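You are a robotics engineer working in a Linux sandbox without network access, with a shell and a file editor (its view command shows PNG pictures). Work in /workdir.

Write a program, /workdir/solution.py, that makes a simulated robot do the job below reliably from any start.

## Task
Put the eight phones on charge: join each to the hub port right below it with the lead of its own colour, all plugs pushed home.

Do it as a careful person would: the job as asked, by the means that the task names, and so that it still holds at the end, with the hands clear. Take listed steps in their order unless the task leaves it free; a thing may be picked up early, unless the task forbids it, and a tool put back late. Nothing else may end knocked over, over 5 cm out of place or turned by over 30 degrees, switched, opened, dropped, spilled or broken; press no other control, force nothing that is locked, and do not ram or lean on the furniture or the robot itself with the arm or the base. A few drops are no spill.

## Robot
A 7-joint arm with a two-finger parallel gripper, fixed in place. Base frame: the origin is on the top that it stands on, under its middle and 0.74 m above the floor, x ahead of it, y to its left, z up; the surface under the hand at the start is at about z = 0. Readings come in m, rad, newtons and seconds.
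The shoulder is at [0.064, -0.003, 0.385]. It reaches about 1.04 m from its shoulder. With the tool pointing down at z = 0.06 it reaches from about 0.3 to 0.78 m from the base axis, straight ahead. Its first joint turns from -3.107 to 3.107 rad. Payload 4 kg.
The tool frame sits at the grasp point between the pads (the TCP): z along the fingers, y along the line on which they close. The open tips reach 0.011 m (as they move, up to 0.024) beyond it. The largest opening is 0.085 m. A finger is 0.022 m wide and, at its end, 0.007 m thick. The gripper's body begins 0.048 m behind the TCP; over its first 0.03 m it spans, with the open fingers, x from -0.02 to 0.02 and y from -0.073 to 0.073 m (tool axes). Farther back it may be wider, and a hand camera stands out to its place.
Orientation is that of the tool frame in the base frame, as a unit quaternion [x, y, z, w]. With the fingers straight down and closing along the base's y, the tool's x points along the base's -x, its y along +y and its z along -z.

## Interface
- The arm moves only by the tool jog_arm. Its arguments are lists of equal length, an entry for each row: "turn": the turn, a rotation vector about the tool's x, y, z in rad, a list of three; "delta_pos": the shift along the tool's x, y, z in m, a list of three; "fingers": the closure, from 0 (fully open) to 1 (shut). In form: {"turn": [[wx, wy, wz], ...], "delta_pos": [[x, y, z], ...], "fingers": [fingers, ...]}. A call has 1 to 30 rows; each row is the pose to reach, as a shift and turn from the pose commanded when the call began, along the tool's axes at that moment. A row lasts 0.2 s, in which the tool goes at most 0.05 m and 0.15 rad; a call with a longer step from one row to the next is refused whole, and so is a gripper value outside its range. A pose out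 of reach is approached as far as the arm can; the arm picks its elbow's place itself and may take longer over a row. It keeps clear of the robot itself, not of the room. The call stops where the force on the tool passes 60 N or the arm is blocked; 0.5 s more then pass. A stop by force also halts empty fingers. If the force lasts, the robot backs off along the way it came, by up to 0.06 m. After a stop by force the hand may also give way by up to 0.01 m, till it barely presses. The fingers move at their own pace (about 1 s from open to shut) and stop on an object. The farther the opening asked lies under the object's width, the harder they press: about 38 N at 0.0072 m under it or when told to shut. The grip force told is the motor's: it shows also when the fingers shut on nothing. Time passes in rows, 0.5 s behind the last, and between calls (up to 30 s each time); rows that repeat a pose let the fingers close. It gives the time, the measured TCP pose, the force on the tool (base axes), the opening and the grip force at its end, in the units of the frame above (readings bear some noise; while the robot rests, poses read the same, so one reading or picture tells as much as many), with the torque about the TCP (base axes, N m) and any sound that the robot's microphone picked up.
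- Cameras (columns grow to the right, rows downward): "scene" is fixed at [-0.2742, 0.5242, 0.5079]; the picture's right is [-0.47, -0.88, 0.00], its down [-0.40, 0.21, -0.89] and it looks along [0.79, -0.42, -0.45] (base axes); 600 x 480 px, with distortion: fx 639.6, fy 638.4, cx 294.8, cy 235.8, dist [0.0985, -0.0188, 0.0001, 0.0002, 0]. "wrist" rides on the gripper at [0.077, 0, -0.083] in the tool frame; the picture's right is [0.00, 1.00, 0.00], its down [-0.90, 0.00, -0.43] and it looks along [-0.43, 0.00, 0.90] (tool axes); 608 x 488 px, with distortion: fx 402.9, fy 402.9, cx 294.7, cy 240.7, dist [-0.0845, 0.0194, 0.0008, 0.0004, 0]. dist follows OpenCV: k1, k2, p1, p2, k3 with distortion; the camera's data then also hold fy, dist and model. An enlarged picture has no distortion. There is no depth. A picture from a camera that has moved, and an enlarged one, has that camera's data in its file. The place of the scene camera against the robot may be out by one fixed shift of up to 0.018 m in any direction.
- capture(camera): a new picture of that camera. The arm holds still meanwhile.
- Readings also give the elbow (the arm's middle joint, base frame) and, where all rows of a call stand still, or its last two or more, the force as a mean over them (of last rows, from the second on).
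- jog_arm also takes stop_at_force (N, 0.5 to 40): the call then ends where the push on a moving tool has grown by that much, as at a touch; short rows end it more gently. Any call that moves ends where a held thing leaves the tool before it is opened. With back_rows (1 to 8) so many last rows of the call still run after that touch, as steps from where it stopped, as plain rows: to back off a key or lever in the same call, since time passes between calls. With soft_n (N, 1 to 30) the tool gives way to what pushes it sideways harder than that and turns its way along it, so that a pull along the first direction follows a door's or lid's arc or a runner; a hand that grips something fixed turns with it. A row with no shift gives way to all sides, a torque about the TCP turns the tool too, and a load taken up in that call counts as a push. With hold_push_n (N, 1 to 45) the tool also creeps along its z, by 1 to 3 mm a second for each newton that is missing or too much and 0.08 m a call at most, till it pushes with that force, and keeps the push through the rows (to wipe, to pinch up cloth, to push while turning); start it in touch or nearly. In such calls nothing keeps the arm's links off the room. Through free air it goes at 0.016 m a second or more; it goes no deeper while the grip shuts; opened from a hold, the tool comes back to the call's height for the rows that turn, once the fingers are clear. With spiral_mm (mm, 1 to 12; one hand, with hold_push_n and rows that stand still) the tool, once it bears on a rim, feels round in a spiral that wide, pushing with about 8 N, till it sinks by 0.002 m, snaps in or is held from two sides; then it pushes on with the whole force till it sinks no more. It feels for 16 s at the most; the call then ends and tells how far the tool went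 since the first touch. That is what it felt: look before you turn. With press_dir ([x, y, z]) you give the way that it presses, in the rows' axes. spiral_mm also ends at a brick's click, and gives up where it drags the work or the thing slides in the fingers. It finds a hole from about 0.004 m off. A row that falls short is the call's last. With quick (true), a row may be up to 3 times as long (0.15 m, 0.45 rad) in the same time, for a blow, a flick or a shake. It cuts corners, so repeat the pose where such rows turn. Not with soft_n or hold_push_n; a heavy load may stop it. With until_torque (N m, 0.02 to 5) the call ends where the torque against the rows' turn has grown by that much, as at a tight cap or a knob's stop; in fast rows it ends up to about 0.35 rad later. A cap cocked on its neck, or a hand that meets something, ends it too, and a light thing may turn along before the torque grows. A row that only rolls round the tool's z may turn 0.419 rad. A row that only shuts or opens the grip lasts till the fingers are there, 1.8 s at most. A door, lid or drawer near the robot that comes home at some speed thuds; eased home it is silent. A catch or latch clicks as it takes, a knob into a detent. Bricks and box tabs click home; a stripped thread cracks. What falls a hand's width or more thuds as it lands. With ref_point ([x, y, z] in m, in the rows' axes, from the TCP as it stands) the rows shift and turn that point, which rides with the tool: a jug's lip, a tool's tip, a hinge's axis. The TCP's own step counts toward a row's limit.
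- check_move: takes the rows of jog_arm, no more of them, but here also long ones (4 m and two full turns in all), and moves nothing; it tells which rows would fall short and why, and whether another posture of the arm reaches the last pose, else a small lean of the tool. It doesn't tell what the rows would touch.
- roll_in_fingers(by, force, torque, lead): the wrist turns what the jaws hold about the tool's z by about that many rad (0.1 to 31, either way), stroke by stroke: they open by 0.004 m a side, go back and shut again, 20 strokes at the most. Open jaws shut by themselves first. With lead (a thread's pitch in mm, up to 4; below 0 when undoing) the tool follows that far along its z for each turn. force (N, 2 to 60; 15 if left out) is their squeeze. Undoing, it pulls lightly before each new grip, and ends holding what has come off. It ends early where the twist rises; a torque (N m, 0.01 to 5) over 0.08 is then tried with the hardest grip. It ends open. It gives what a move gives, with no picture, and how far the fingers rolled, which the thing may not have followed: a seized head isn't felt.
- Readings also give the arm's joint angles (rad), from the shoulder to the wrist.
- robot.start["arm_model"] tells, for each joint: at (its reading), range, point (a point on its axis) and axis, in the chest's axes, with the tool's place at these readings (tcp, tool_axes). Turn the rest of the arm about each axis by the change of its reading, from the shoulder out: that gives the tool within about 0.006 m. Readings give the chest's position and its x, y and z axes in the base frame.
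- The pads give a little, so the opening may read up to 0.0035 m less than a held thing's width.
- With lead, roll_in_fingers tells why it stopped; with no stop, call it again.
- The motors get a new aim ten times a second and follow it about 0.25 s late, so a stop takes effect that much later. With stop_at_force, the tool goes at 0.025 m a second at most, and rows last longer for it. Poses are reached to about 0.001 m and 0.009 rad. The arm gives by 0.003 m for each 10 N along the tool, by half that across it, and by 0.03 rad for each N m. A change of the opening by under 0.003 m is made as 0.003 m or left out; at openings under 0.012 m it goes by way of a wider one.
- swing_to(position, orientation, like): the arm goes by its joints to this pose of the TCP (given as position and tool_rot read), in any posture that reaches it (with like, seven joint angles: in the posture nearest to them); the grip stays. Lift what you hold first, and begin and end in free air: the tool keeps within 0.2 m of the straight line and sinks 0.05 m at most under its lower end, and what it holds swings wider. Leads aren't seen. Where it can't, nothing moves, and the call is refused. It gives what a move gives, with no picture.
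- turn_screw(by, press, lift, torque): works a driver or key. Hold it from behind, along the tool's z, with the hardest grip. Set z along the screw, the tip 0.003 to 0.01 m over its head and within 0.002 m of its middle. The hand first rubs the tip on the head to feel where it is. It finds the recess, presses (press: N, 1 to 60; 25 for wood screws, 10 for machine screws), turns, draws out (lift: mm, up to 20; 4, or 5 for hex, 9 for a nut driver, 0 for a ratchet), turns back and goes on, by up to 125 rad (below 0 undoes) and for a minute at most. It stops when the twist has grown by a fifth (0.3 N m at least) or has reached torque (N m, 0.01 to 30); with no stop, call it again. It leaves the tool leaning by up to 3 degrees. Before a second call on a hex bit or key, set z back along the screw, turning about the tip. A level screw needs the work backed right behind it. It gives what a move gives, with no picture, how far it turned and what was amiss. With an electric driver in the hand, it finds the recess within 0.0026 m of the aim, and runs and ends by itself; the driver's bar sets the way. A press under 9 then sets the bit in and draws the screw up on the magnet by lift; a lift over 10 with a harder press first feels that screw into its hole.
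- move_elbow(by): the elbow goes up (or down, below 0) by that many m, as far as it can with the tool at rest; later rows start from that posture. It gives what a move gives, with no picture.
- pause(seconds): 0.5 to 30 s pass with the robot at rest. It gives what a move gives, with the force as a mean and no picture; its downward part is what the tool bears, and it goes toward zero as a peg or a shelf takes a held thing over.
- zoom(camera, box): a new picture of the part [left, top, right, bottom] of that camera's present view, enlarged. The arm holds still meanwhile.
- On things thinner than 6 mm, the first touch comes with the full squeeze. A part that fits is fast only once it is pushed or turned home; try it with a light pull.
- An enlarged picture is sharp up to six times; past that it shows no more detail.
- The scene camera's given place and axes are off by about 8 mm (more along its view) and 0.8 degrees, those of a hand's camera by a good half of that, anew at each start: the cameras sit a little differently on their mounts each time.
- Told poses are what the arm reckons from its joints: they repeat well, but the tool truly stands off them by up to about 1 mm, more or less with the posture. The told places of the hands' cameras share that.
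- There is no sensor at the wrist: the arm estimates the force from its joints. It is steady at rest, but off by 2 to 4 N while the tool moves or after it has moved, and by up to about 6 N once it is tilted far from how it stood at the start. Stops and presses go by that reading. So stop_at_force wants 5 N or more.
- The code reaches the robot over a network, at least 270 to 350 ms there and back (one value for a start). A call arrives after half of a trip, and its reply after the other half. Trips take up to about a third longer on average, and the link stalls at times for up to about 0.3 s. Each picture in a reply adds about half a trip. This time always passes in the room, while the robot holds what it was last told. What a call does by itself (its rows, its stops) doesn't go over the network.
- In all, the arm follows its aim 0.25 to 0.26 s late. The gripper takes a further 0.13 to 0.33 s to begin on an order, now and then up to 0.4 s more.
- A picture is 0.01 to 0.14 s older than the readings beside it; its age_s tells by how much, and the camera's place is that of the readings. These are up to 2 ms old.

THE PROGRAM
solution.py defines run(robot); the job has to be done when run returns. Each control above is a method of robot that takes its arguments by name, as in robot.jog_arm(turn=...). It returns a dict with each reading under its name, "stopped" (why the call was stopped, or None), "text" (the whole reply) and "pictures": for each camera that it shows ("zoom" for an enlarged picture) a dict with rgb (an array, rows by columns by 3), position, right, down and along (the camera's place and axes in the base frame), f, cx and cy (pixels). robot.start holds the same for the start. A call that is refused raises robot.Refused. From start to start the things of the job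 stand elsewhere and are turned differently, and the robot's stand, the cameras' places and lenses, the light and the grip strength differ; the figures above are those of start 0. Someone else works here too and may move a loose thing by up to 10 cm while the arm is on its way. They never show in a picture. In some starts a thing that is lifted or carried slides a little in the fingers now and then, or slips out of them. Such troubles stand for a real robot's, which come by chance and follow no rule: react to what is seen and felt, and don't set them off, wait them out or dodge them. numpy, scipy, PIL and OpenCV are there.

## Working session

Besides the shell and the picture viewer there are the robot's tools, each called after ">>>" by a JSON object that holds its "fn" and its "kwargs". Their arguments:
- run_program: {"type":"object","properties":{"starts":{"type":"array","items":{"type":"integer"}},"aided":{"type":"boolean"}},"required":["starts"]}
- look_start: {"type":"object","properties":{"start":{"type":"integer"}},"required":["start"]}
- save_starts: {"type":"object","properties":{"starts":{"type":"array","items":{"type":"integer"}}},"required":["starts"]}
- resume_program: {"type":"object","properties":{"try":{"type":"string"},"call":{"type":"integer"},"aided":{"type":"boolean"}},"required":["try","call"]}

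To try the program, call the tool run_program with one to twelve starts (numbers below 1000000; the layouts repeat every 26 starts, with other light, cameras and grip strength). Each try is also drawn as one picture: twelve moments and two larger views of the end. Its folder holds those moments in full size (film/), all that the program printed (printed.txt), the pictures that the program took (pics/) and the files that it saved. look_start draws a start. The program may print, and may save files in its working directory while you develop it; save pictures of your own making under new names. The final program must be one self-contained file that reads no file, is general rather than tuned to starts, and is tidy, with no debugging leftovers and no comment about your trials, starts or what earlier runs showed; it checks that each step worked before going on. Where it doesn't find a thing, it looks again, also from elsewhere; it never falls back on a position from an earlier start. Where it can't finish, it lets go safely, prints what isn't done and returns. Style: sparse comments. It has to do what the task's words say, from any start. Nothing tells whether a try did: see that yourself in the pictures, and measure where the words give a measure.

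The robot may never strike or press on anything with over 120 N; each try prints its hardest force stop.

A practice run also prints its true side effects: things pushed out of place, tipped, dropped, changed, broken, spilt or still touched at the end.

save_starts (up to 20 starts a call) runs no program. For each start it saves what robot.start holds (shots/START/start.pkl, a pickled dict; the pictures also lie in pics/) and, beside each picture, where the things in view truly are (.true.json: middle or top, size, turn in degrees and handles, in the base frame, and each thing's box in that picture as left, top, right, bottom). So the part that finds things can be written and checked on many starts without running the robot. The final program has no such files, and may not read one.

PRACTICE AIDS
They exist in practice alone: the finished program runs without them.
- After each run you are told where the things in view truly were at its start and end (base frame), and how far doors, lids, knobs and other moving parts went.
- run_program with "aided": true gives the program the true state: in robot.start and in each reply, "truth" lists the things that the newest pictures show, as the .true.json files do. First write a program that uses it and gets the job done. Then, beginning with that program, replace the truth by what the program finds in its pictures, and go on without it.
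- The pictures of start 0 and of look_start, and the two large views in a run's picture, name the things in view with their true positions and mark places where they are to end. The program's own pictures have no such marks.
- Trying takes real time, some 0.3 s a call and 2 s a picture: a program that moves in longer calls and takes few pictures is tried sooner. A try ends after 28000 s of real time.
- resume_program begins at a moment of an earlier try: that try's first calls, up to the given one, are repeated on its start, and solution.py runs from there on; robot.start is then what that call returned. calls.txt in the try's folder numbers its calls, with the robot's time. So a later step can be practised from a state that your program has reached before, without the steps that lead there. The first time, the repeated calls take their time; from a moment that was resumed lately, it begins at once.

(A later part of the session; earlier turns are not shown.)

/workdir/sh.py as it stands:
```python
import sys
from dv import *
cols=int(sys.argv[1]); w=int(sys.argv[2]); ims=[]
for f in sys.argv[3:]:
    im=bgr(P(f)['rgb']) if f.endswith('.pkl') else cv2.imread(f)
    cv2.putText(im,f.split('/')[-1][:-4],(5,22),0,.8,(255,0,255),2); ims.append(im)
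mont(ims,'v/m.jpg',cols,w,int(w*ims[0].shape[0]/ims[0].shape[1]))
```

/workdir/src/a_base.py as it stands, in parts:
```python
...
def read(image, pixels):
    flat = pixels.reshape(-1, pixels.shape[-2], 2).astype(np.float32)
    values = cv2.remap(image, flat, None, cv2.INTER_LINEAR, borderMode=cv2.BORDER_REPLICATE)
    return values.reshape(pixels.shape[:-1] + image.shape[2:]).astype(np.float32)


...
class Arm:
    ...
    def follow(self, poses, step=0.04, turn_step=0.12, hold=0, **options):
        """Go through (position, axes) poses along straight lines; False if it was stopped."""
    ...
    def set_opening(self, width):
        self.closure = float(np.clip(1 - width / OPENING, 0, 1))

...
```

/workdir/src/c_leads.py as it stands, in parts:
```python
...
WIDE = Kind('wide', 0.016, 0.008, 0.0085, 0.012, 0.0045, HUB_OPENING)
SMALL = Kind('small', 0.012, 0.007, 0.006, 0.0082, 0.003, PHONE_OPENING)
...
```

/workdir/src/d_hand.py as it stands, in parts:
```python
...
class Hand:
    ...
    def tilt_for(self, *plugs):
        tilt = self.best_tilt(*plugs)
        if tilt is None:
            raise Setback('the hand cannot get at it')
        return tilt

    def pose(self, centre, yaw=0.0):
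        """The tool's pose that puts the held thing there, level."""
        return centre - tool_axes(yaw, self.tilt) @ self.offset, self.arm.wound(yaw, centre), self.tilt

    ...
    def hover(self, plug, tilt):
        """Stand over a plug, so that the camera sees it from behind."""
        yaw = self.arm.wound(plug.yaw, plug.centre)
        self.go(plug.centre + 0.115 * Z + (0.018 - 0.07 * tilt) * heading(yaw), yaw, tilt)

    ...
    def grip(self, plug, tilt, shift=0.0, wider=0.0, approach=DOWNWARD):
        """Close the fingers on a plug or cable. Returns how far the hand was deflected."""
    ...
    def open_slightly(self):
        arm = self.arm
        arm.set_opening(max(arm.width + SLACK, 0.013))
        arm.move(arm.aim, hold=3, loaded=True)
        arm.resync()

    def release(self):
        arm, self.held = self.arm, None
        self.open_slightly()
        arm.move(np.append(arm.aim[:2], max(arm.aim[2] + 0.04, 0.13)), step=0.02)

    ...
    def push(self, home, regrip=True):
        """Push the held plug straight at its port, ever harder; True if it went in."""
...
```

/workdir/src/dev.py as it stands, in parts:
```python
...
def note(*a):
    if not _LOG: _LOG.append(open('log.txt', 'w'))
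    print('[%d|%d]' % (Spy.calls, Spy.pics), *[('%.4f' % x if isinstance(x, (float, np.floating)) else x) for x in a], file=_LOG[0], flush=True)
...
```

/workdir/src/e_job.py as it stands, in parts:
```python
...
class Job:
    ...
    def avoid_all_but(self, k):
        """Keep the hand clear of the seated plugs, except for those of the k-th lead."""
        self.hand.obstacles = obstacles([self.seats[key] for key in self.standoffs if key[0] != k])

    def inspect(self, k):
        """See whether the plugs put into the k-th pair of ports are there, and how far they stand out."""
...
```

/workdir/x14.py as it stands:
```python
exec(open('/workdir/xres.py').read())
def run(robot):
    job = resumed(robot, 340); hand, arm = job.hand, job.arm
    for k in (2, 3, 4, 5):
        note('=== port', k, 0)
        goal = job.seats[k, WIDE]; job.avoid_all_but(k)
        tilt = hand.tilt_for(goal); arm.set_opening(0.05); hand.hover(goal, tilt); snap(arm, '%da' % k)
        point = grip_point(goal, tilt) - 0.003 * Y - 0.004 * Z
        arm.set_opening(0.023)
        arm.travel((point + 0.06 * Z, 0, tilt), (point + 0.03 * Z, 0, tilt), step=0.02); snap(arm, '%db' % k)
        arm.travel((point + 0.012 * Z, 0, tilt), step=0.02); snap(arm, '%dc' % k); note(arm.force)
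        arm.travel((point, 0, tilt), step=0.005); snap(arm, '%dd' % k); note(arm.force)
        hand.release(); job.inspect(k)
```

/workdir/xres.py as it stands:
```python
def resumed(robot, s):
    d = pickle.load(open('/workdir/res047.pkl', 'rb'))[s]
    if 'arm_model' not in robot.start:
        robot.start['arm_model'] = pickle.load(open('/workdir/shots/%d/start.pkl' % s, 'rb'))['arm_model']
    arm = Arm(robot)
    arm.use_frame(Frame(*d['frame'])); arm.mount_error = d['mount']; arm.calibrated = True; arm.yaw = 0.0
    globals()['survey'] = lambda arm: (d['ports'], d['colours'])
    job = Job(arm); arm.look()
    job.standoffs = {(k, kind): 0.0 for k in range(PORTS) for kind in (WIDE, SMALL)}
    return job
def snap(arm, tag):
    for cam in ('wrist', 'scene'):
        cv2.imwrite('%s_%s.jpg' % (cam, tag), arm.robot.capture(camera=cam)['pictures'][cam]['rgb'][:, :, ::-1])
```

View /workdir/v/m.jpg

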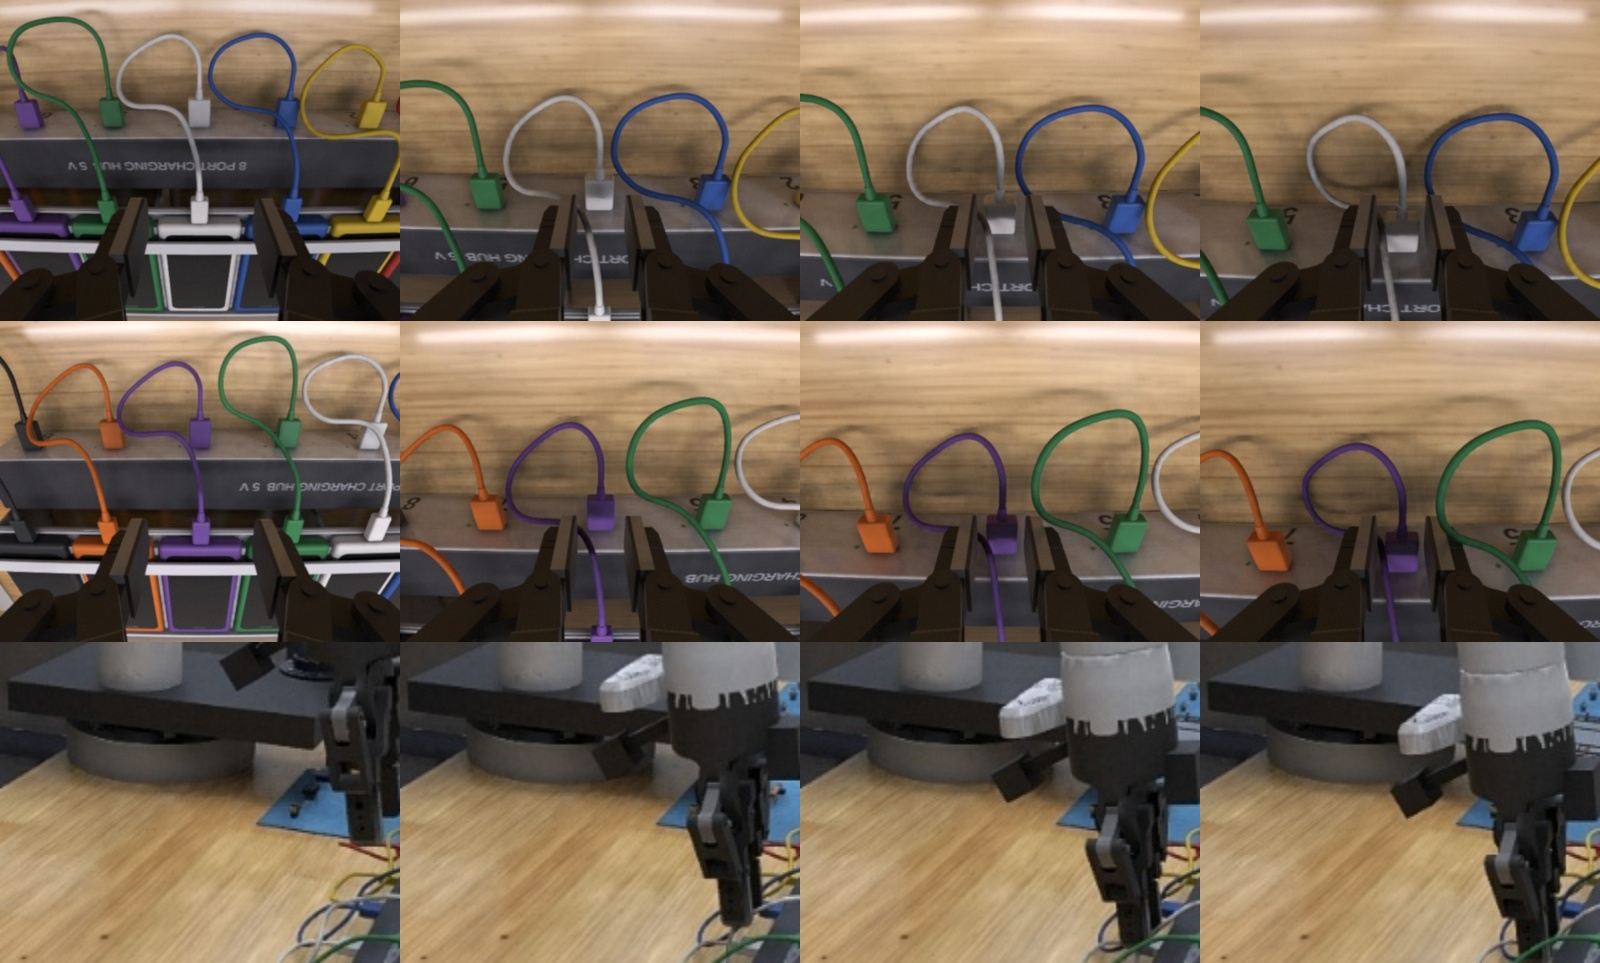

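```bash
cd /workdir && cat src/a_base.py
```

```text
"""Join eight phones to the hub ports below them, each with the lead of its colour.

The bench frame has its origin on the table under the first hub port: x runs along the
hub, y into the ports, z up. The hand works with its camera behind the plug.
"""
from collections import Counter, namedtuple

import cv2
import numpy as np
from scipy import ndimage
from scipy.optimize import least_squares, linear_sum_assignment
from scipy.spatial.transform import Rotation

X, Y, Z = np.eye(3)

PORTS = 8
PITCH = 0.066
HUB_PORT = np.array([0.0, 0.0, 0.032])
PHONE_PORT = np.array([0.0, 0.054, 0.0788])
HUB_TOP = 0.051
HUB_OPENING = (0.0133, 0.0057)
PHONE_OPENING = (0.0096, 0.0037)

OPENING = 0.0853
TIP_SHUT = 0.0238
TIP_OPEN = 0.011
FINGER_HALF = 0.011
FINGER_THICK = 0.0073
SHOULDER = np.array([0.06, 0.0, 0.385])
WRIST_TO_TCP = 0.3095
WRIST_REACH = (0.267, 0.725)
JOINT_STIFFNESS = np.array([820.0] * 4 + [440.0] * 3)


class Trouble(Exception):
    """The job cannot go on."""


class Setback(Exception):
    """A step has failed, and may be tried again."""


def turn_z(angle):
    return Rotation.from_rotvec(angle * Z).as_matrix()


def wrap(angle):
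    return (angle + np.pi) % (2 * np.pi) - np.pi


def tool_axes(yaw=0.0, tilt=0.0):
    """The tool behind a plug that points along y turned by yaw, leaning back by tilt."""
    z = np.array([0.0, np.sin(tilt), -np.cos(tilt)])
    x = np.array([0.0, -np.cos(tilt), -np.sin(tilt)])
    return turn_z(yaw) @ np.column_stack([x, np.cross(z, x), z])


def grid(origin, along_columns, along_rows, columns, rows):
    return (np.asarray(origin) + np.arange(columns)[None, :, None] * along_columns
            + np.arange(rows)[:, None, None] * along_rows)


def read(image, pixels):
    flat = pixels.reshape(-1, pixels.shape[-2], 2).astype(np.float32)
    values = cv2.remap(image, flat, None, cv2.INTER_LINEAR, borderMode=cv2.BORDER_REPLICATE)
    return values.reshape(pixels.shape[:-1] + image.shape[2:]).astype(np.float32)


class Frame:
    def __init__(self, origin=(0.0, 0.0, 0.0), yaw=0.0):
        self.origin, self.yaw = np.array(origin, float), float(yaw)
        self.axes = turn_z(yaw)

    def out(self, points):
        return np.asarray(points) @ self.axes.T + self.origin

    def into(self, points):
        return (np.asarray(points) - self.origin) @ self.axes


class View:
    """A wrist picture, with its camera placed in a given frame and its mount corrected."""

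    def __init__(self, picture, frame, mount_error):
        self.picture = picture
        self.rgb = picture['rgb']
        told = np.column_stack([picture[k] for k in ('right', 'down', 'along')])
        self.origin = frame.into(picture['position'] + told @ mount_error[:3])
        self.axes = frame.axes.T @ told @ Rotation.from_rotvec(mount_error[3:]).as_matrix()
        self.focal = np.array([picture['f'], picture.get('fy', picture['f'])])
        self.centre = np.array([picture['cx'], picture['cy']])
        self.dist = np.array(picture.get('dist', np.zeros(5)), float)

    def project(self, points):
        p = (np.asarray(points) - self.origin) @ self.axes
        depth = np.maximum(p[..., 2], 1e-3)
        x, y = np.clip(p[..., 0] / depth, -1.3, 1.3), np.clip(p[..., 1] / depth, -1.3, 1.3)
        k1, k2, p1, p2, k3 = self.dist
        r = x * x + y * y
        gain = 1 + r * (k1 + r * (k2 + r * k3))
        xy = np.stack([x * gain + 2 * p1 * x * y + p2 * (r + 2 * x * x),
                       y * gain + p1 * (r + 2 * y * y) + 2 * p2 * x * y], -1)
        return xy * self.focal + self.centre

    def sample(self, points, image=None):
        return read(self.rgb if image is None else image, self.project(points))

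    def clear(self, points):
        """Which points fall in the picture and clear of the open fingers."""
        at = self.project(points)
        height, width = self.rgb.shape[:2]
        inside = (at > 3).all(-1) & (at[..., 0] < width - 4) & (at[..., 1] < height - 4)
        across, down = np.moveaxis((at - self.centre) / self.focal, -1, 0)
        tip_row, left, right = self.picture.get('fingers', (np.inf, 0, 0))
        return inside & ((down < tip_row) | ((across > left) & (across < right)))


class Arm:
    """Moves in the working frame, and keeps track of the commanded pose."""

    def __init__(self, robot):
        self.robot = robot
        self.reading = robot.start
        self.frame = Frame()
        self.mount_error = np.zeros(6)
        self.calibrated = False
        self.closure = 0.0
        self.yaw = 0.0
        self.picture = None
        self.resync()

    @property
    def position(self):
        return self.frame.into(self.reading['position'])

    @property
    def axes(self):
        return self.frame.axes.T @ Rotation.from_quat(self.reading['tool_rot']).as_matrix()

    @property
    def tilt(self):
        return float(np.arcsin(self.axes[:, 2] @ turn_z(self.yaw) @ Y))

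    @property
    def force(self):
        return np.array(self.reading['force']) @ self.frame.axes

    @property
    def width(self):
        return self.reading['gripper_width']

    def use_frame(self, frame):
        self.yaw += self.frame.yaw - frame.yaw
        self.frame = frame
        self.resync()

    def resync(self):
        self.aim, self.aim_axes, self.doubt = self.position, self.axes, 1.0

    def give(self, force):
        """How far beyond the tool the aim has to lie for the arm to exert that force."""
        model, reading = self.robot.start['arm_model'], self.reading
        turn, shift, levers = np.eye(3), np.array(reading['chest position']), np.zeros((7, 3))
        for i, angle in enumerate(np.subtract(reading['joint angles'], model['at'])):
            point, axis = turn @ model['point'][i] + shift, turn @ model['axis'][i]
            levers[i] = np.cross(axis, reading['position'] - point) @ self.frame.axes
            step = Rotation.from_rotvec(angle * axis).as_matrix()
            turn, shift = step @ turn, step @ (shift - point) + point
        return (levers @ force / JOINT_STIFFNESS) @ levers

    def stretch(self, position, axes):
        """How far the wrist would be outside its range of reach; at most 0 within it."""
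        wrist = self.frame.out(np.asarray(position) - axes[:, 2] * WRIST_TO_TCP)
        distance = np.linalg.norm(wrist - SHOULDER)
        return max(WRIST_REACH[0] - distance, distance - WRIST_REACH[1])

    def within_reach(self, position, axes):
        """The pose, leant about the fingertips toward or from the shoulder as far as the reach demands."""
        outward = (position - self.frame.into(SHOULDER)) * [1, 1, 0]
        pivot = np.cross(outward, Z) / np.linalg.norm(outward) * np.sign(np.linalg.norm(outward) - 0.5)
        for angle in np.arange(0, 0.8, 0.004):
            leant = Rotation.from_rotvec(angle * pivot).as_matrix() @ axes
            shifted = position + 0.02 * (axes - leant)[:, 2]
            if self.stretch(shifted, leant) < 0:
                break
        return shifted, leant

    def wound(self, yaw, position):
        """The yaw, counted the way round that the last joint can turn."""
        outward = position - self.frame.into(SHOULDER)
        least = np.arctan2(outward[1], outward[0]) - np.pi / 2 - 0.4
        return least + (yaw - least) % (2 * np.pi)

    def travel(self, *poses, step=0.04, **options):
        """Go through (position, yaw, tilt) poses, where a stop is a setback."""
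        path, last = [], np.r_[self.aim, self.yaw, self.tilt]
        for position, yaw, tilt in poses:
            goal = np.r_[position, yaw, tilt]
            count = max(np.linalg.norm((goal - last)[:3]) / step, np.linalg.norm((goal - last)[3:]) / 0.11)
            states = np.linspace(last, goal, int(count) + 2)[1:]
            path += [(state[:3], tool_axes(*state[3:])) for state in states]
            last = goal
        if not self.follow(path, **options):
            raise Setback(self.reading['stopped'])

    def follow(self, poses, step=0.04, turn_step=0.12, hold=0, **options):
        """Go through (position, axes) poses along straight lines; False if it was stopped."""
        rows = []
        position, axes = self.aim, self.aim_axes
        for pose in poses:
            goal, goal_axes = self.within_reach(*pose)
            shift = goal - position
            turn = Rotation.from_matrix(goal_axes @ axes.T).as_rotvec()
            count = int(max(1, np.ceil(np.linalg.norm(shift) / step),
                            np.ceil(np.linalg.norm(turn) / turn_step)))
            rows += [(position + shift * t, Rotation.from_rotvec(turn * t).as_matrix() @ axes)
                     for t in np.arange(1, count + 1) / count]
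            position, axes = rows[-1]
        rows += rows[-1:] * hold
        while rows:
            count = 1
            while count < min(len(rows), 30) and np.trace(rows[count][1] @ self.aim_axes.T) > -0.5:
                count += 1
            if not self.jog(rows[:count], **options):
                return False
            rows = rows[count:]
        return True

    def jog(self, rows, loaded=False, **options):
        start, start_axes = self.aim, self.aim_axes
        self.reading = self.robot.jog_arm(
            turn=[Rotation.from_matrix(start_axes.T @ axes).as_rotvec().tolist() for _, axes in rows],
            delta_pos=[((position - start) @ start_axes).tolist() for position, _ in rows],
            fingers=[self.closure] * len(rows), **options)
        self.aim, self.aim_axes = rows[-1]
        self.yaw += wrap(np.arctan2(-self.axes[1, 1], -self.axes[0, 1]) - self.yaw)
        if self.reading['stopped']:
            self.resync()
            return False
        if not loaded:
            self.doubt += 0.02 + (np.linalg.norm(self.aim - start) / 0.15) ** 2
            error = self.position - self.aim
            gain = 1.0 if np.linalg.norm(error) > 0.003 else self.doubt / (self.doubt + 1)
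            self.doubt = max(self.doubt * (1 - gain), 0.1)
            self.aim = self.aim + gain * error
            lean = Rotation.from_matrix(self.axes @ self.aim_axes.T).as_rotvec()
            gain = 1.0 if np.linalg.norm(lean) > 0.03 else 0.3
            self.aim_axes = Rotation.from_rotvec(gain * lean).as_matrix() @ self.aim_axes
        return True

    def move(self, position, axes=None, **options):
        return self.follow([(position, self.aim_axes if axes is None else axes)], **options)

    def set_opening(self, width):
        self.closure = float(np.clip(1 - width / OPENING, 0, 1))

    def swing(self, position, yaw, tilt):
        """Take up the posture with the elbow high and the last joint wound to the working side."""
        goal = self.frame.out(position)
        bearing = np.arctan2(goal[1], goal[0] - SHOULDER[0])
        roll = max(yaw + self.frame.yaw - bearing - np.pi / 2, -2.9)
        orientation = Rotation.from_matrix(self.frame.axes @ tool_axes(yaw, tilt)).as_quat()
        try:
            self.reading = self.robot.swing_to(position=goal.tolist(), orientation=orientation.tolist(),
                                               like=[bearing, 0.5, 0.0, 1.5, 0.0, 1.1, roll])
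        except self.robot.Refused:
            note('EV no swing')
            return self.travel((position, yaw, tilt))
        self.yaw = yaw
        self.resync()

    def view(self, picture):
        return View(picture, self.frame, self.mount_error)

    def look(self):
        picture = self.picture = dict(self.robot.capture(camera='wrist')['pictures']['wrist'])
        picture['tool'] = (self.frame.out(self.position), self.frame.axes @ self.axes)
        view = self.view(picture)
        tip = TIP_OPEN + (TIP_SHUT - TIP_OPEN) * np.sqrt(max(1 - self.width / OPENING, 0))
        margin = 0.002 if self.calibrated else 0.012
        corners = np.array([[FINGER_HALF, 0, tip + margin],
                            [-FINGER_HALF, margin - self.width / 2, tip],
                            [-FINGER_HALF, self.width / 2 - margin, tip]])
        at = (view.project(self.position + corners @ self.axes.T) - view.centre) / view.focal
        picture['fingers'] = (at[0, 1], at[1, 0], at[2, 0])
        return view

    def outlook(self):
        """The last plain picture's camera, moved to where it now is."""
        origin, axes = self.picture['tool']
        view, turn = View(self.picture, Frame(), self.mount_error), self.axes @ axes.T
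        view.origin, view.axes = self.position + turn @ (view.origin - origin), turn @ view.axes
        return view

    def zoom(self, point):
        """An enlarged picture of what lies around a point."""
        view = self.outlook()
        size = np.array(view.rgb.shape[1::-1])
        half = size * min(0.026 / np.linalg.norm(point - view.origin), 0.4)
        middle = np.clip(view.project(point), half, size - half)
        box = np.round(np.r_[middle - half, middle + half]).astype(int).tolist()
        return self.view(self.robot.zoom(camera='wrist', box=box)['pictures']['zoom'])
```

```bash
cd /workdir && cat > x15.py <<'EOF'
exec(open('/workdir/xres.py').read())
FORWARD = np.array([[0.0, -0.026, 0.06], [0.0, -0.026, 0.0125], [0.0, -0.016, 0.0105], [0.0, -0.008, 0.0105], [0.0, 0.0, 0.0105], [0.0, 0.0, 0.0105]])
def run(robot):
    job = resumed(robot, 340); hand, arm = job.hand, job.arm
    for k in range(8):
        note('=== port', k, 0)
        job.inspect(k)
        goal = job.seats[k, WIDE]; job.avoid_all_but(k)
        try:
            tilt = hand.tilt_for(goal); arm.set_opening(0.05); hand.hover(goal, tilt)
            hand.grip(goal, tilt, shift=-0.003 * Y - 0.004 * Z, approach=FORWARD)
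            snap(arm, '%da' % k)
            hand.push(hand.pose(goal.centre)[0], regrip=False)
        except Setback as e:
            note('SETBACK', e)
        hand.release(); job.inspect(k); snap(arm, '%db' % k)
EOF
python3 build.py dev x14.py >/dev/null; python3 build.py dev x15.py; cat ed.py | head -30; cat build.py
```

```text
1731 lines
import re
def sub(f,a,b,n=1):
    s=open(f).read(); assert s.count(a)>=1,('missing',a[:60]); assert n==0 or s.count(a)==n,('count',s.count(a),a[:60]); open(f,'w').write(s.replace(a,b))
def between(f,a,b,new):
    s=open(f).read(); i=s.index(a); j=len(s) if b is None else s.index(b,i+1); open(f,'w').write(s[:i]+new+s[j:])
import sys,glob,re,ast
# usage: build.py dev [mainfile] | final
parts=sorted(glob.glob('src/[a-z]_*.py'))
if sys.argv[1]=='dev':
    s=''.join(open(f).read() for f in parts)+open('src/dev.py').read()
    if len(sys.argv)>2: s+='\n\n'+open(sys.argv[2]).read()
    s+='''

_run = run
def run(robot):
    try: _run(Spy(robot))
    except BaseException as e:
        note(traceback.format_exc()); print('CRASH', repr(e)[:200])
'''
else:
    s=''.join(open(f).read() for f in parts)
    lines=s.split('\n'); drop=set()
    for n in ast.walk(ast.parse(s)):
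        if isinstance(n,ast.Expr) and isinstance(n.value,ast.Call) and getattr(n.value.func,'id','')=='note':
            drop|=set(range(n.lineno-1,n.end_lineno))
    s='\n'.join(l for i,l in enumerate(lines) if i not in drop)
    assert 'note(' not in s
compile(s,'solution.py','exec')
open('solution.py','w').write(s); print(len(s.split('\n')),'lines')
```

>>> {"fn": "resume_program", "kwargs": {"try": "047_start340", "call": 773, "aided": true}}

```text
start 340: the program ran to its end; ended at 1457 s after 180 calls; force stops 0; side effects: none; picture: runs/050_start340/film.png
truly, at the start (base frame, m): red charging lead middle [0.31, 0.221, 0.002]; wide red plug middle [0.286, 0.289, 0.004], turned 6.0 degrees; small red plug middle [0.32, 0.291, 0.004], turned 6.0 degrees; yellow charging lead middle [0.515, 0.171, 0.002]; wide yellow plug middle [0.499, 0.242, 0.004], turned -1.0 degrees; small yellow plug middle [0.533, 0.24, 0.004], turned -1.0 degrees; blue charging lead middle [0.249, 0.223, 0.002]; wide blue plug middle [0.211, 0.284, 0.004], turned 18.0 degrees; small blue plug middle [0.244, 0.294, 0.004], turned 18.0 degrees; white charging lead middle [0.373, 0.207, 0.002]; wide white plug middle [0.353, 0.276, 0.004], turned 3.0 degrees; small white plug middle [0.387, 0.277, 0.004], turned 2.0 degrees; green charging lead middle [0.631, 0.154, 0.002]; wide green plug middle [0.625, 0.226, 0.004], turned -9.0 degrees; small green plug middle [0.658, 0.219, 0.004], turned -9.0 degrees; purple charging lead middle [0.691, 0.232, 0.002]
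truly, at the end (base frame, m): red charging lead middle [0.272, 0.323, 0.046]; wide red plug middle [0.247, 0.342, 0.032], turned 0.0 degrees; small red plug middle [0.247, 0.395, 0.078], turned 0.0 degrees; yellow charging lead middle [0.342, 0.332, 0.058]; wide yellow plug middle [0.313, 0.342, 0.033], turned 0.0 degrees; small yellow plug middle [0.314, 0.395, 0.079], turned 0.0 degrees; blue charging lead middle [0.421, 0.361, 0.049]; white charging lead middle [0.483, 0.361, 0.047]; wide white plug middle [0.446, 0.341, 0.032], turned 3.0 degrees; small white plug middle [0.497, 0.423, 0.012], turned 20.0 degrees; green charging lead middle [0.533, 0.314, 0.049]; wide green plug middle [0.511, 0.342, 0.032], turned 0.0 degrees; small green plug middle [0.511, 0.395, 0.079], turned 0.0 degrees; purple charging lead middle [0.608, 0.334, 0.064]; wide purple plug middle [0.577, 0.341, 0.033], turned 0.0 degrees; small purple plug middle [0.576, 0.395, 0.079], turned 0.0 degrees
```

```bash
cd /workdir && cat runs/050_start340/log.txt | cut -c1-170 | head -120; ls runs/050_start340/
```

```text
[1|1] === port 0 0
[2|2] standoff wide 1.0500 0.4100 [0.  0.5 0. ] False
[3|3] standoff small 1.1300 0.4100 [-0.25  1.25  0.  ] False
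[3|3] inspect 0 [0.1, 0.2]
[7|3] grip wide 0.0160 tilt 0.15 strain -0.075 [-2.6018  1.3967  1.9   ] [-0.0447  0.089   0.043 ] [ 0.9  0.8 -0.1  2.2 -0.  -0.  -2.5]
[10|3]   push 5 4.1000 -0.1000 False [-0.   0.3] [ 0.3 -0.1]
[11|3]   push 9 7.4000 -0.2000 False [-0.   0.5] [-0.   1.2]
[12|3]   push 13 12.1000 -0.1000 False [0.1 0.7] [-0.2  1.2]
[13|3]   push 17 15.9000 -0.2000 False [0.2 0.8] [ 0.8 -0.3]
[14|3]   push 21 18.6000 -0.4000 False [0.2 1. ] [-0.   1.7]
[15|3]   push 25 21.7000 -0.5000 False [0.3 1.1] [1.4 1.1]
[20|4] standoff wide 1.0800 0.4200 [0.   0.75 0.  ] False
[21|5] standoff small 1.1200 0.4200 [-0.5   1.25  0.  ] False
[21|5] inspect 0 [-0.2, 0.0]
[23|5] === port 1 0
[25|6] standoff wide 1.1900 0.4100 [0.25 0.5  0.  ] False
[26|7] standoff small 1.1600 0.3800 [0.5  1.25 0.  ] False
[26|7] inspect 1 [0.1, 0.1]
[30|7] grip wide 0.0160 tilt 0.15 strain -0.115 [-0.8992 -0.6011  1.3   ] [-0.1443 -0.1282 -0.057 ] [ 0.7  0.9 -0.1  2.1 -0.1  0.1 -2.3]
[33|7]   push 5 4.6000 -0.1000 False [-0.1  0.3] [0.5 0.7]
[34|7]   push 9 7.9000 -0.1000 False [-0.   0.5] [0.3 0.8]
[35|7]   push 13 11.8000 -0.2000 False [0.1 0.6] [1.2 0. ]
[36|7]   push 17 13.6000 -0.4000 False [0.1 0.8] [0.8 0.9]
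[37|7]   push 21 16.8000 -0.5000 False [0.2 0.9] [2.3 1.8]
[38|7]   push 25 20.6000 -0.6000 False [0.2 1. ] [2.1 1.2]
[43|8] standoff wide 1.1700 0.4200 [0.  0.5 0. ] False
[44|9] standoff small 1.1700 0.3800 [0.25 1.25 0.  ] False
[44|9] inspect 1 [0.1, 0.1]
[46|9] === port 2 0
[48|10] standoff wide 0.9800 0.4400 [0.25 1.   0.  ] False
[49|11] standoff small 1.1800 0.4000 [0.   1.25 0.  ] False
[49|11] inspect 2 [-0.6, -0.1]
[53|11] grip wide 0.0160 tilt 0.15 strain -0.162 [-3.6999 -0.1047  2.7   ] [-0.2444 -0.0454  0.043 ] [ 0.6  0.9 -0.1  1.9 -0.   0.2 -2.2]
[56|11]   push 5 5.2000 -0.2000 False [0.2 0.5] [-0.  -0.3]
[57|11]   push 9 7.8000 -0.3000 False [0.2 0.6] [0.6 0.6]
[58|11]   push 13 12.7000 -0.4000 False [0.2 0.7] [-0.4 -0.1]
[59|11]   push 17 15.7000 -0.5000 False [0.2 0.9] [-0.3  1. ]
[60|11]   push 21 18.9000 -0.6000 False [0.3 1. ] [0.3 1.5]
[65|12] standoff wide 1.0500 0.4000 [0.25 0.75 0.  ] False
[66|13] standoff small 0.3200 0.2500 [0.75 1.5  0.  ] False
[66|13] inspect 2 [-0.1, -1000.0]
[68|13] === port 3 0
[70|14] standoff wide 0.9900 0.4000 [-0.25  0.5   0.  ] False
[71|15] standoff small 1.2600 0.4500 [-0.25  1.25  0.  ] False
[71|15] inspect 3 [0.1, 0.0]
[75|15] grip wide 0.0160 tilt 0.15 strain -0.213 [-2.9992 -0.6038  0.3   ] [-0.0444  0.0379 -0.057 ] [ 0.5  0.9 -0.1  1.7 -0.   0.4 -2.2]
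[78|15]   push 5 4.2000 -0.2000 False [0.1 0.2] [0.7 0.5]
[79|15]   push 9 8.3000 -0.4000 False [-0.1  0.5] [0.7 0.4]
[80|15]   push 13 11.2000 -0.5000 False [-0.1  0.7] [1.  0.5]
[81|15]   push 17 15.0000 -0.6000 False [-0.1  0.8] [ 0.1 -0.2]
[82|15]   push 21 17.3000 -0.8000 False [-0.1  1. ] [-0.1  1. ]
[83|15]   push 25 21.4000 -0.8000 False [-0.   1.1] [ 0.3 -0.5]
[88|16] standoff wide 0.9600 0.3900 [0.25 0.75 0.  ] False
[89|17] standoff small 0.3700 0.2800 [0.75 1.25 0.  ] False
[89|17] inspect 3 [-0.2, -1000.0]
[91|17] === port 4 0
[93|18] standoff wide 0.9500 0.4100 [-0.5  0.   0. ] False
[94|19] standoff small 1.0400 0.4000 [-1.  1.  0.] False
[94|19] inspect 4 [0.4, 0.0]
[98|19] grip wide 0.0160 tilt 0.15 strain -0.191 [-2.9976 -1.9038  1.8   ] [-0.044  -0.2792 -0.357 ] [ 0.5  1.  -0.1  1.5 -0.   0.5 -2.1]
[101|19]   push 5 3.2000 -0.1000 False [-0.   0.2] [-0.1  0. ]
[102|19]   push 9 6.4000 -0.2000 False [-0.1  0.4] [-0.4  0.3]
[103|19]   push 13 10.2000 -0.6000 False [-0.1  0.5] [0.2 1.3]
[104|19]   push 17 14.5000 -0.8000 False [-0.1  0.7] [0.4 2.3]
[105|19]   push 21 18.6000 -0.8000 False [-0.1  0.9] [0.7 0.7]
[106|19]   ! jog_arm stopped in row 5: the held thing left the tool; the commanded pose is now the measured one []
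[110|20] standoff wide 0.8800 0.4300 [-0.25  0.25  0.  ] False
[111|21] standoff small 1.0700 0.3900 [-0.75  1.25  0.  ] False
[111|21] inspect 4 [0.3, -0.0]
[113|21] === port 5 0
[115|22] standoff wide 1.0300 0.4100 [-0.25  0.25  0.  ] False
[116|23] standoff small 1.1300 0.4000 [-1.    1.25  0.  ] False
[116|23] inspect 5 [0.3, 0.1]
[120|23] grip wide 0.0160 tilt 0.15 strain -0.134 [-2.2005  0.3972  0.4   ] [-0.0442 -0.0962  0.143 ] [ 0.4  1.1 -0.1  1.3 -0.   0.7 -2. ]
[123|23]   push 5 4.4000 -0.1000 False [-0.1  0.2] [ 0.3 -0.1]
[124|23]   push 9 6.8000 -0.3000 False [-0.   0.4] [-0.   0.9]
[125|23]   push 13 10.1000 -0.4000 False [-0.   0.5] [-0.1  0.2]
[126|23]   push 17 14.1000 -0.6000 False [-0.1  0.7] [-0.5  0.7]
[127|23]   push 21 17.4000 -0.7000 False [-0.3  0.9] [-0.   0.8]
[128|23]   push 25 20.2000 -0.8000 False [-0.4  1. ] [-1.3  1.8]
[133|24] standoff wide 1.0000 0.4100 [-0.25  1.    0.  ] False
[134|25] standoff small 1.1300 0.3900 [-1.  1.  0.] False
[134|25] inspect 5 [-0.7, -0.0]
[136|25] === port 6 0
[138|26] standoff wide 1.0600 0.4500 [-0.25  0.5   0.  ] False
[139|27] standoff small 1.1700 0.4000 [-0.75  1.    0.  ] False
[139|27] inspect 6 [0.0, 0.2]
[143|27] grip wide 0.0160 tilt 0.15 strain -0.075 [-3.1999 -0.104   1.    ] [-0.1454  0.8867  0.143 ] [ 0.4  1.2 -0.1  1.  -0.   0.9 -2. ]
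[146|27]   push 5 4.8000 -0.1000 False [-0.2  0.2] [ 0.7 -0.1]
[147|27]   push 9 8.7000 -0.3000 False [-0.2  0.4] [ 1.2 -0.4]
[148|27]   push 13 11.4000 -0.4000 False [-0.2  0.5] [ 1.6 -0.2]
[149|27]   push 17 14.8000 -0.4000 False [-0.4  0.7] [0.2 0.1]
[150|27]   push 21 18.0000 -0.6000 False [-0.4  0.9] [0.4 0.5]
[155|28] standoff wide 0.9400 0.4200 [-0.25  0.5   0.  ] False
[156|29] standoff small 1.1600 0.4100 [-0.5  1.   0. ] False
[156|29] inspect 6 [-0.1, 0.1]
[158|29] === port 7 0
[160|30] standoff wide 0.9600 0.4000 [-0.5  1.   0. ] False
[161|31] standoff small 0.6500 0.3600 [-0.75  0.75  0.  ] False
[161|31] inspect 7 [-0.6, 0.3]
[165|31] grip wide 0.0160 tilt 0.20 strain -0.022 [-3.4015  1.1957  0.7   ] [-0.4435  0.0994  0.1086] [ 0.4  1.4 -0.1  0.6 -0.1  1.1 -1.9]
[168|31]   push 5 4.9000 -0.1000 False [-0.4  0.2] [-0.2  0.1]
[169|31]   push 9 8.7000 -0.3000 False [-0.5  0.4] [0.2 0.3]
[170|31]   push 13 12.1000 -0.4000 False [-0.6  0.6] [1. 0.]
[171|31]   push 17 16.0000 -0.5000 False [-0.7  0.7] [ 0.5 -0.2]
[172|31]   push 21 20.1000 -0.7000 False [-0.7  0.9] [ 0.9 -0.1]
[177|32] standoff wide 0.8400 0.4300 [0.5  1.25 0.  ] False
[178|33] standoff small 0.6400 0.3600 [-0.5   1.25  0.  ] False
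[178|33] inspect 7 [-0.8, -0.0]
calls.txt
film
film.png
log.txt
p001.pkl
p002.pkl
p003.pkl
p004.pkl
p005.pkl
p006.pkl
p007.pkl
p008.pkl
p009.pkl
p010.pkl
p011.pkl
p012.pkl
p013.pkl
p014.pkl
p015.pkl
p016.pkl
p017.pkl
p018.pkl
p019.pkl
p020.pkl
p021.pkl
p022.pkl
p023.pkl
p024.pkl
p025.pkl
p026.pkl
p027.pkl
p028.pkl
p029.pkl
p030.pkl
p031.pkl
p032.pkl
p033.pkl
pics
printed.txt
scene_0a.jpg
scene_0b.jpg
scene_1a.jpg
scene_1b.jpg
scene_2a.jpg
scene_2b.jpg
scene_3a.jpg
scene_3b.jpg
scene_4a.jpg
scene_4b.jpg
scene_5a.jpg
scene_5b.jpg
scene_6a.jpg
scene_6b.jpg
scene_7a.jpg
scene_7b.jpg
solution.py
wrist_0a.jpg
wrist_0b.jpg
wrist_1a.jpg
wrist_1b.jpg
wrist_2a.jpg
wrist_2b.jpg
wrist_3a.jpg
wrist_3b.jpg
wrist_4a.jpg
wrist_4b.jpg
wrist_5a.jpg
wrist_5b.jpg
wrist_6a.jpg
wrist_6b.jpg
wrist_7a.jpg
wrist_7b.jpg
```

```bash
cd /workdir && R=runs/050_start340 && python3 sh.py 4 400 $R/wrist_{0,1,2,3,4,5,6,7}a.jpg $R/wrist_{0,1,2,3,4,5,6,7}b.jpg
```

```text
(no output)
```

View /workdir/v/m.jpg

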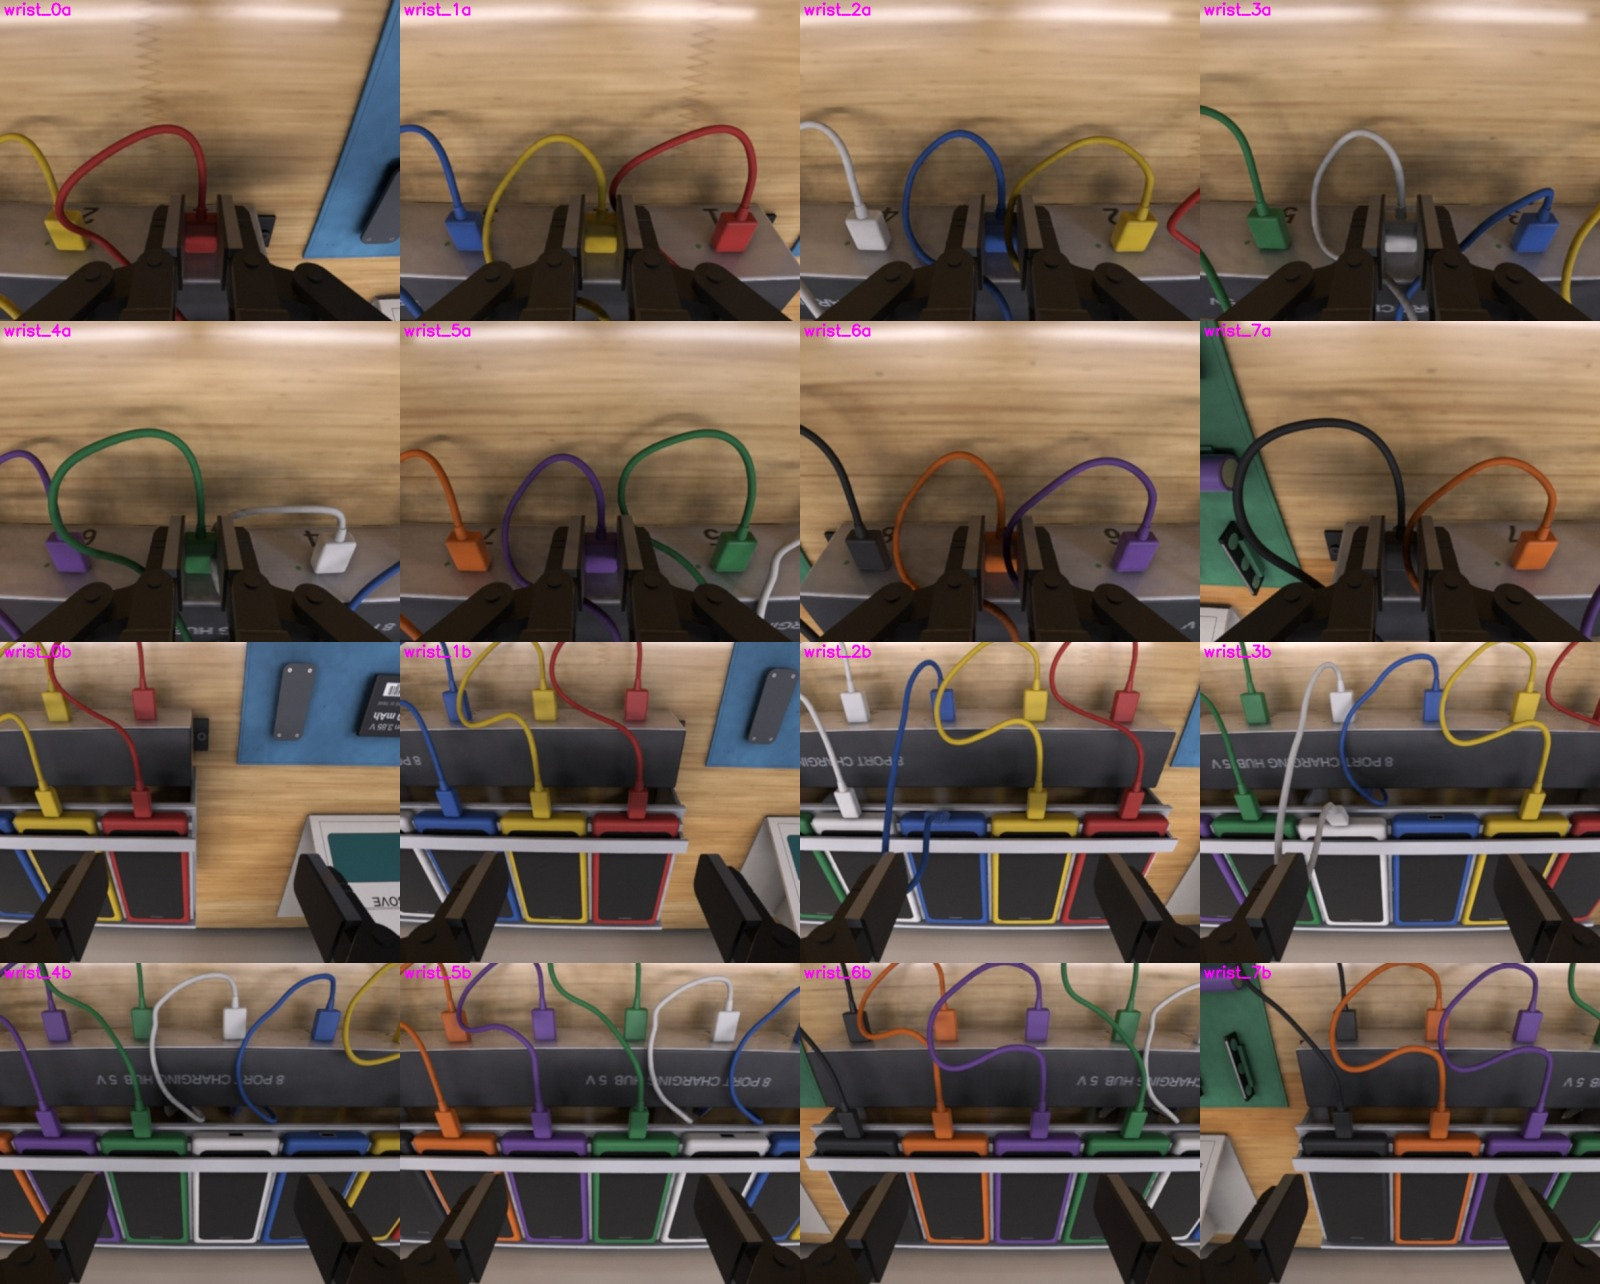

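```bash
cd /workdir && cat > x15.py <<'EOF'
exec(open('/workdir/xres.py').read())
FORWARD = np.array([[0.0, -0.026, 0.06], [0.0, -0.026, 0.0125], [0.0, -0.016, 0.0105], [0.0, -0.008, 0.0105], [0.0, 0.0, 0.0105], [0.0, 0.0, 0.0105]])
def run(robot):
    job = resumed(robot, 340); hand, arm = job.hand, job.arm
    for k in list(range(8)) + list(range(8))[::-1]:
        note('=== port', k, 0)
        goal = job.seats[k, WIDE]; job.avoid_all_but(k)
        job.standoffs[k, WIDE] = job.standoffs[k, SMALL] = 0.0
        try:
            tilt = hand.tilt_for(goal); arm.set_opening(0.05); hand.hover(goal, tilt)
            hand.grip(goal, tilt, shift=-0.003 * Y - 0.004 * Z, approach=FORWARD)
            hand.push(hand.pose(goal.centre)[0], regrip=False)
        except Setback as e:
            note('SETBACK', e)
        hand.held = None; hand.open_slightly()
        p = arm.aim
        arm.follow([(p + o, arm.aim_axes) for o in (np.array([0, -0.012, 0.004]), np.array([0, -0.028, 0.008]), np.array([0, -0.032, 0.1]))], step=0.012)
        job.inspect(k); snap(arm, '%db' % k)
EOF
python3 build.py dev x15.py
```

```text
1733 lines
```

>>> {"fn": "resume_program", "kwargs": {"try": "047_start340", "call": 773, "aided": true}}

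```text
start 340: the program ran to its end; ended at 1646 s after 273 calls; force stops 0; side effects: none; picture: runs/051_start340/film.png
truly, at the start (base frame, m): red charging lead middle [0.31, 0.221, 0.002]; wide red plug middle [0.286, 0.289, 0.004], turned 6.0 degrees; small red plug middle [0.32, 0.291, 0.004], turned 6.0 degrees; yellow charging lead middle [0.515, 0.171, 0.002]; wide yellow plug middle [0.499, 0.242, 0.004], turned -1.0 degrees; small yellow plug middle [0.533, 0.24, 0.004], turned -1.0 degrees; blue charging lead middle [0.249, 0.223, 0.002]; wide blue plug middle [0.211, 0.284, 0.004], turned 18.0 degrees; small blue plug middle [0.244, 0.294, 0.004], turned 18.0 degrees; white charging lead middle [0.373, 0.207, 0.002]; wide white plug middle [0.353, 0.276, 0.004], turned 3.0 degrees; small white plug middle [0.387, 0.277, 0.004], turned 2.0 degrees; green charging lead middle [0.631, 0.154, 0.002]; wide green plug middle [0.625, 0.226, 0.004], turned -9.0 degrees; small green plug middle [0.658, 0.219, 0.004], turned -9.0 degrees; purple charging lead middle [0.691, 0.232, 0.002]
truly, at the end (base frame, m): red charging lead middle [0.263, 0.308, 0.066]; wide red plug middle [0.287, 0.271, 0.01], turned -18.0 degrees; small red plug middle [0.249, 0.393, 0.079], turned 7.0 degrees; yellow charging lead middle [0.337, 0.33, 0.044]; wide yellow plug middle [0.313, 0.342, 0.032], turned 0.0 degrees; small yellow plug middle [0.313, 0.395, 0.079], turned 0.0 degrees; blue charging lead middle [0.403, 0.326, 0.043]; wide blue plug middle [0.379, 0.342, 0.032], turned 0.0 degrees; small blue plug middle [0.379, 0.395, 0.079], turned 0.0 degrees; white charging lead middle [0.468, 0.326, 0.042]; wide white plug middle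 [0.445, 0.342, 0.032], turned 0.0 degrees; small white plug middle [0.445, 0.395, 0.079], turned 0.0 degrees; green charging lead middle [0.532, 0.314, 0.049]; wide green plug middle [0.511, 0.342, 0.032], turned 0.0 degrees; small green plug middle [0.511, 0.395, 0.079], turned 0.0 degrees; purple charging lead middle [0.6, 0.329, 0.042]
```

```bash
cd /workdir && grep -E "inspect|SETBACK|stopped" runs/051_start340/log.txt | cut -c1-170
```

```text
[16|3] inspect 0 [0.1, 0.0]
[34|5] inspect 1 [-0.1, 0.3]
[51|7] inspect 2 [-0.6, -0.2]
[69|9] inspect 3 [0.1, 0.1]
[86|11] inspect 4 [0.2, -0.0]
[104|13] inspect 5 [-0.6, -0.1]
[122|15] inspect 6 [-0.1, 0.1]
[139|17] inspect 7 [-0.7, 0.5]
[156|19] inspect 7 [-0.6, 0.0]
[173|21] inspect 6 [-0.1, 0.2]
[190|23] inspect 5 [0.1, 0.1]
[207|25] inspect 4 [-0.8, 0.1]
[224|27] inspect 3 [0.1, 0.3]
[242|29] inspect 2 [-0.6, 0.0]
[260|31] inspect 1 [0.0, 0.2]
[266|31] SETBACK the plug is not square in the fingers
[271|33] inspect 0 [-1000.0, 1.8]
```

```bash
cd /workdir && tail -12 runs/051_start340/log.txt | cut -c1-200; tail -16 runs/051_start340/calls.txt | cut -c1-220; R=runs/051_start340 && python3 sh.py 4 400 $R/wrist_{0,1,2,3,4,5,6,7}b.jpg
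```

```text
[252|29]   push 17 13.9000 -0.4000 False [0.2 0.6] [0.3 1.1]
[253|29]   push 21 18.2000 -0.6000 False [0.2 0.8] [-0.   1.9]
[257|29]   ! jog_arm None ['heard: pop']
[258|30] standoff wide 1.1600 0.3700 [0.  0.5 0. ] False
[260|31] standoff small 1.1600 0.3900 [0.25 1.25 0.  ] False
[260|31] inspect 1 [0.0, 0.2]
[262|31] === port 0 0
[266|31] grip wide 0.0000 tilt 0.15 strain -0.075 [-2.8015  1.1965  1.    ] [ 0.3556 -0.1105 -0.057 ] [ 0.9  0.8 -0.1  2.2 -0.  -0.  -2.5]
[266|31] SETBACK the plug is not square in the fingers
[270|32] standoff wide 0.2700 0.1700 [0.  0.5 0. ] False
[271|33] standoff small 0.7200 0.3500 [ 1.5 -0.5  0. ] False
[271|33] inspect 0 [-1000.0, 1.8]
1031 1625.2 s zoom
1032 1626.5 s jog_arm
1033 1626.8 s zoom
1034 1627.4 s capture
1035 1627.9 s capture
1036 1629.8 s jog_arm
1037 1632.7 s jog_arm
1038 1634.2 s jog_arm
1039 1636.4 s jog_arm
1040 1638.5 s jog_arm
1041 1641.7 s jog_arm
1042 1643.7 s jog_arm
1043 1644.0 s zoom
1044 1644.5 s zoom
1045 1645.1 s capture
1046 1645.6 s capture
```

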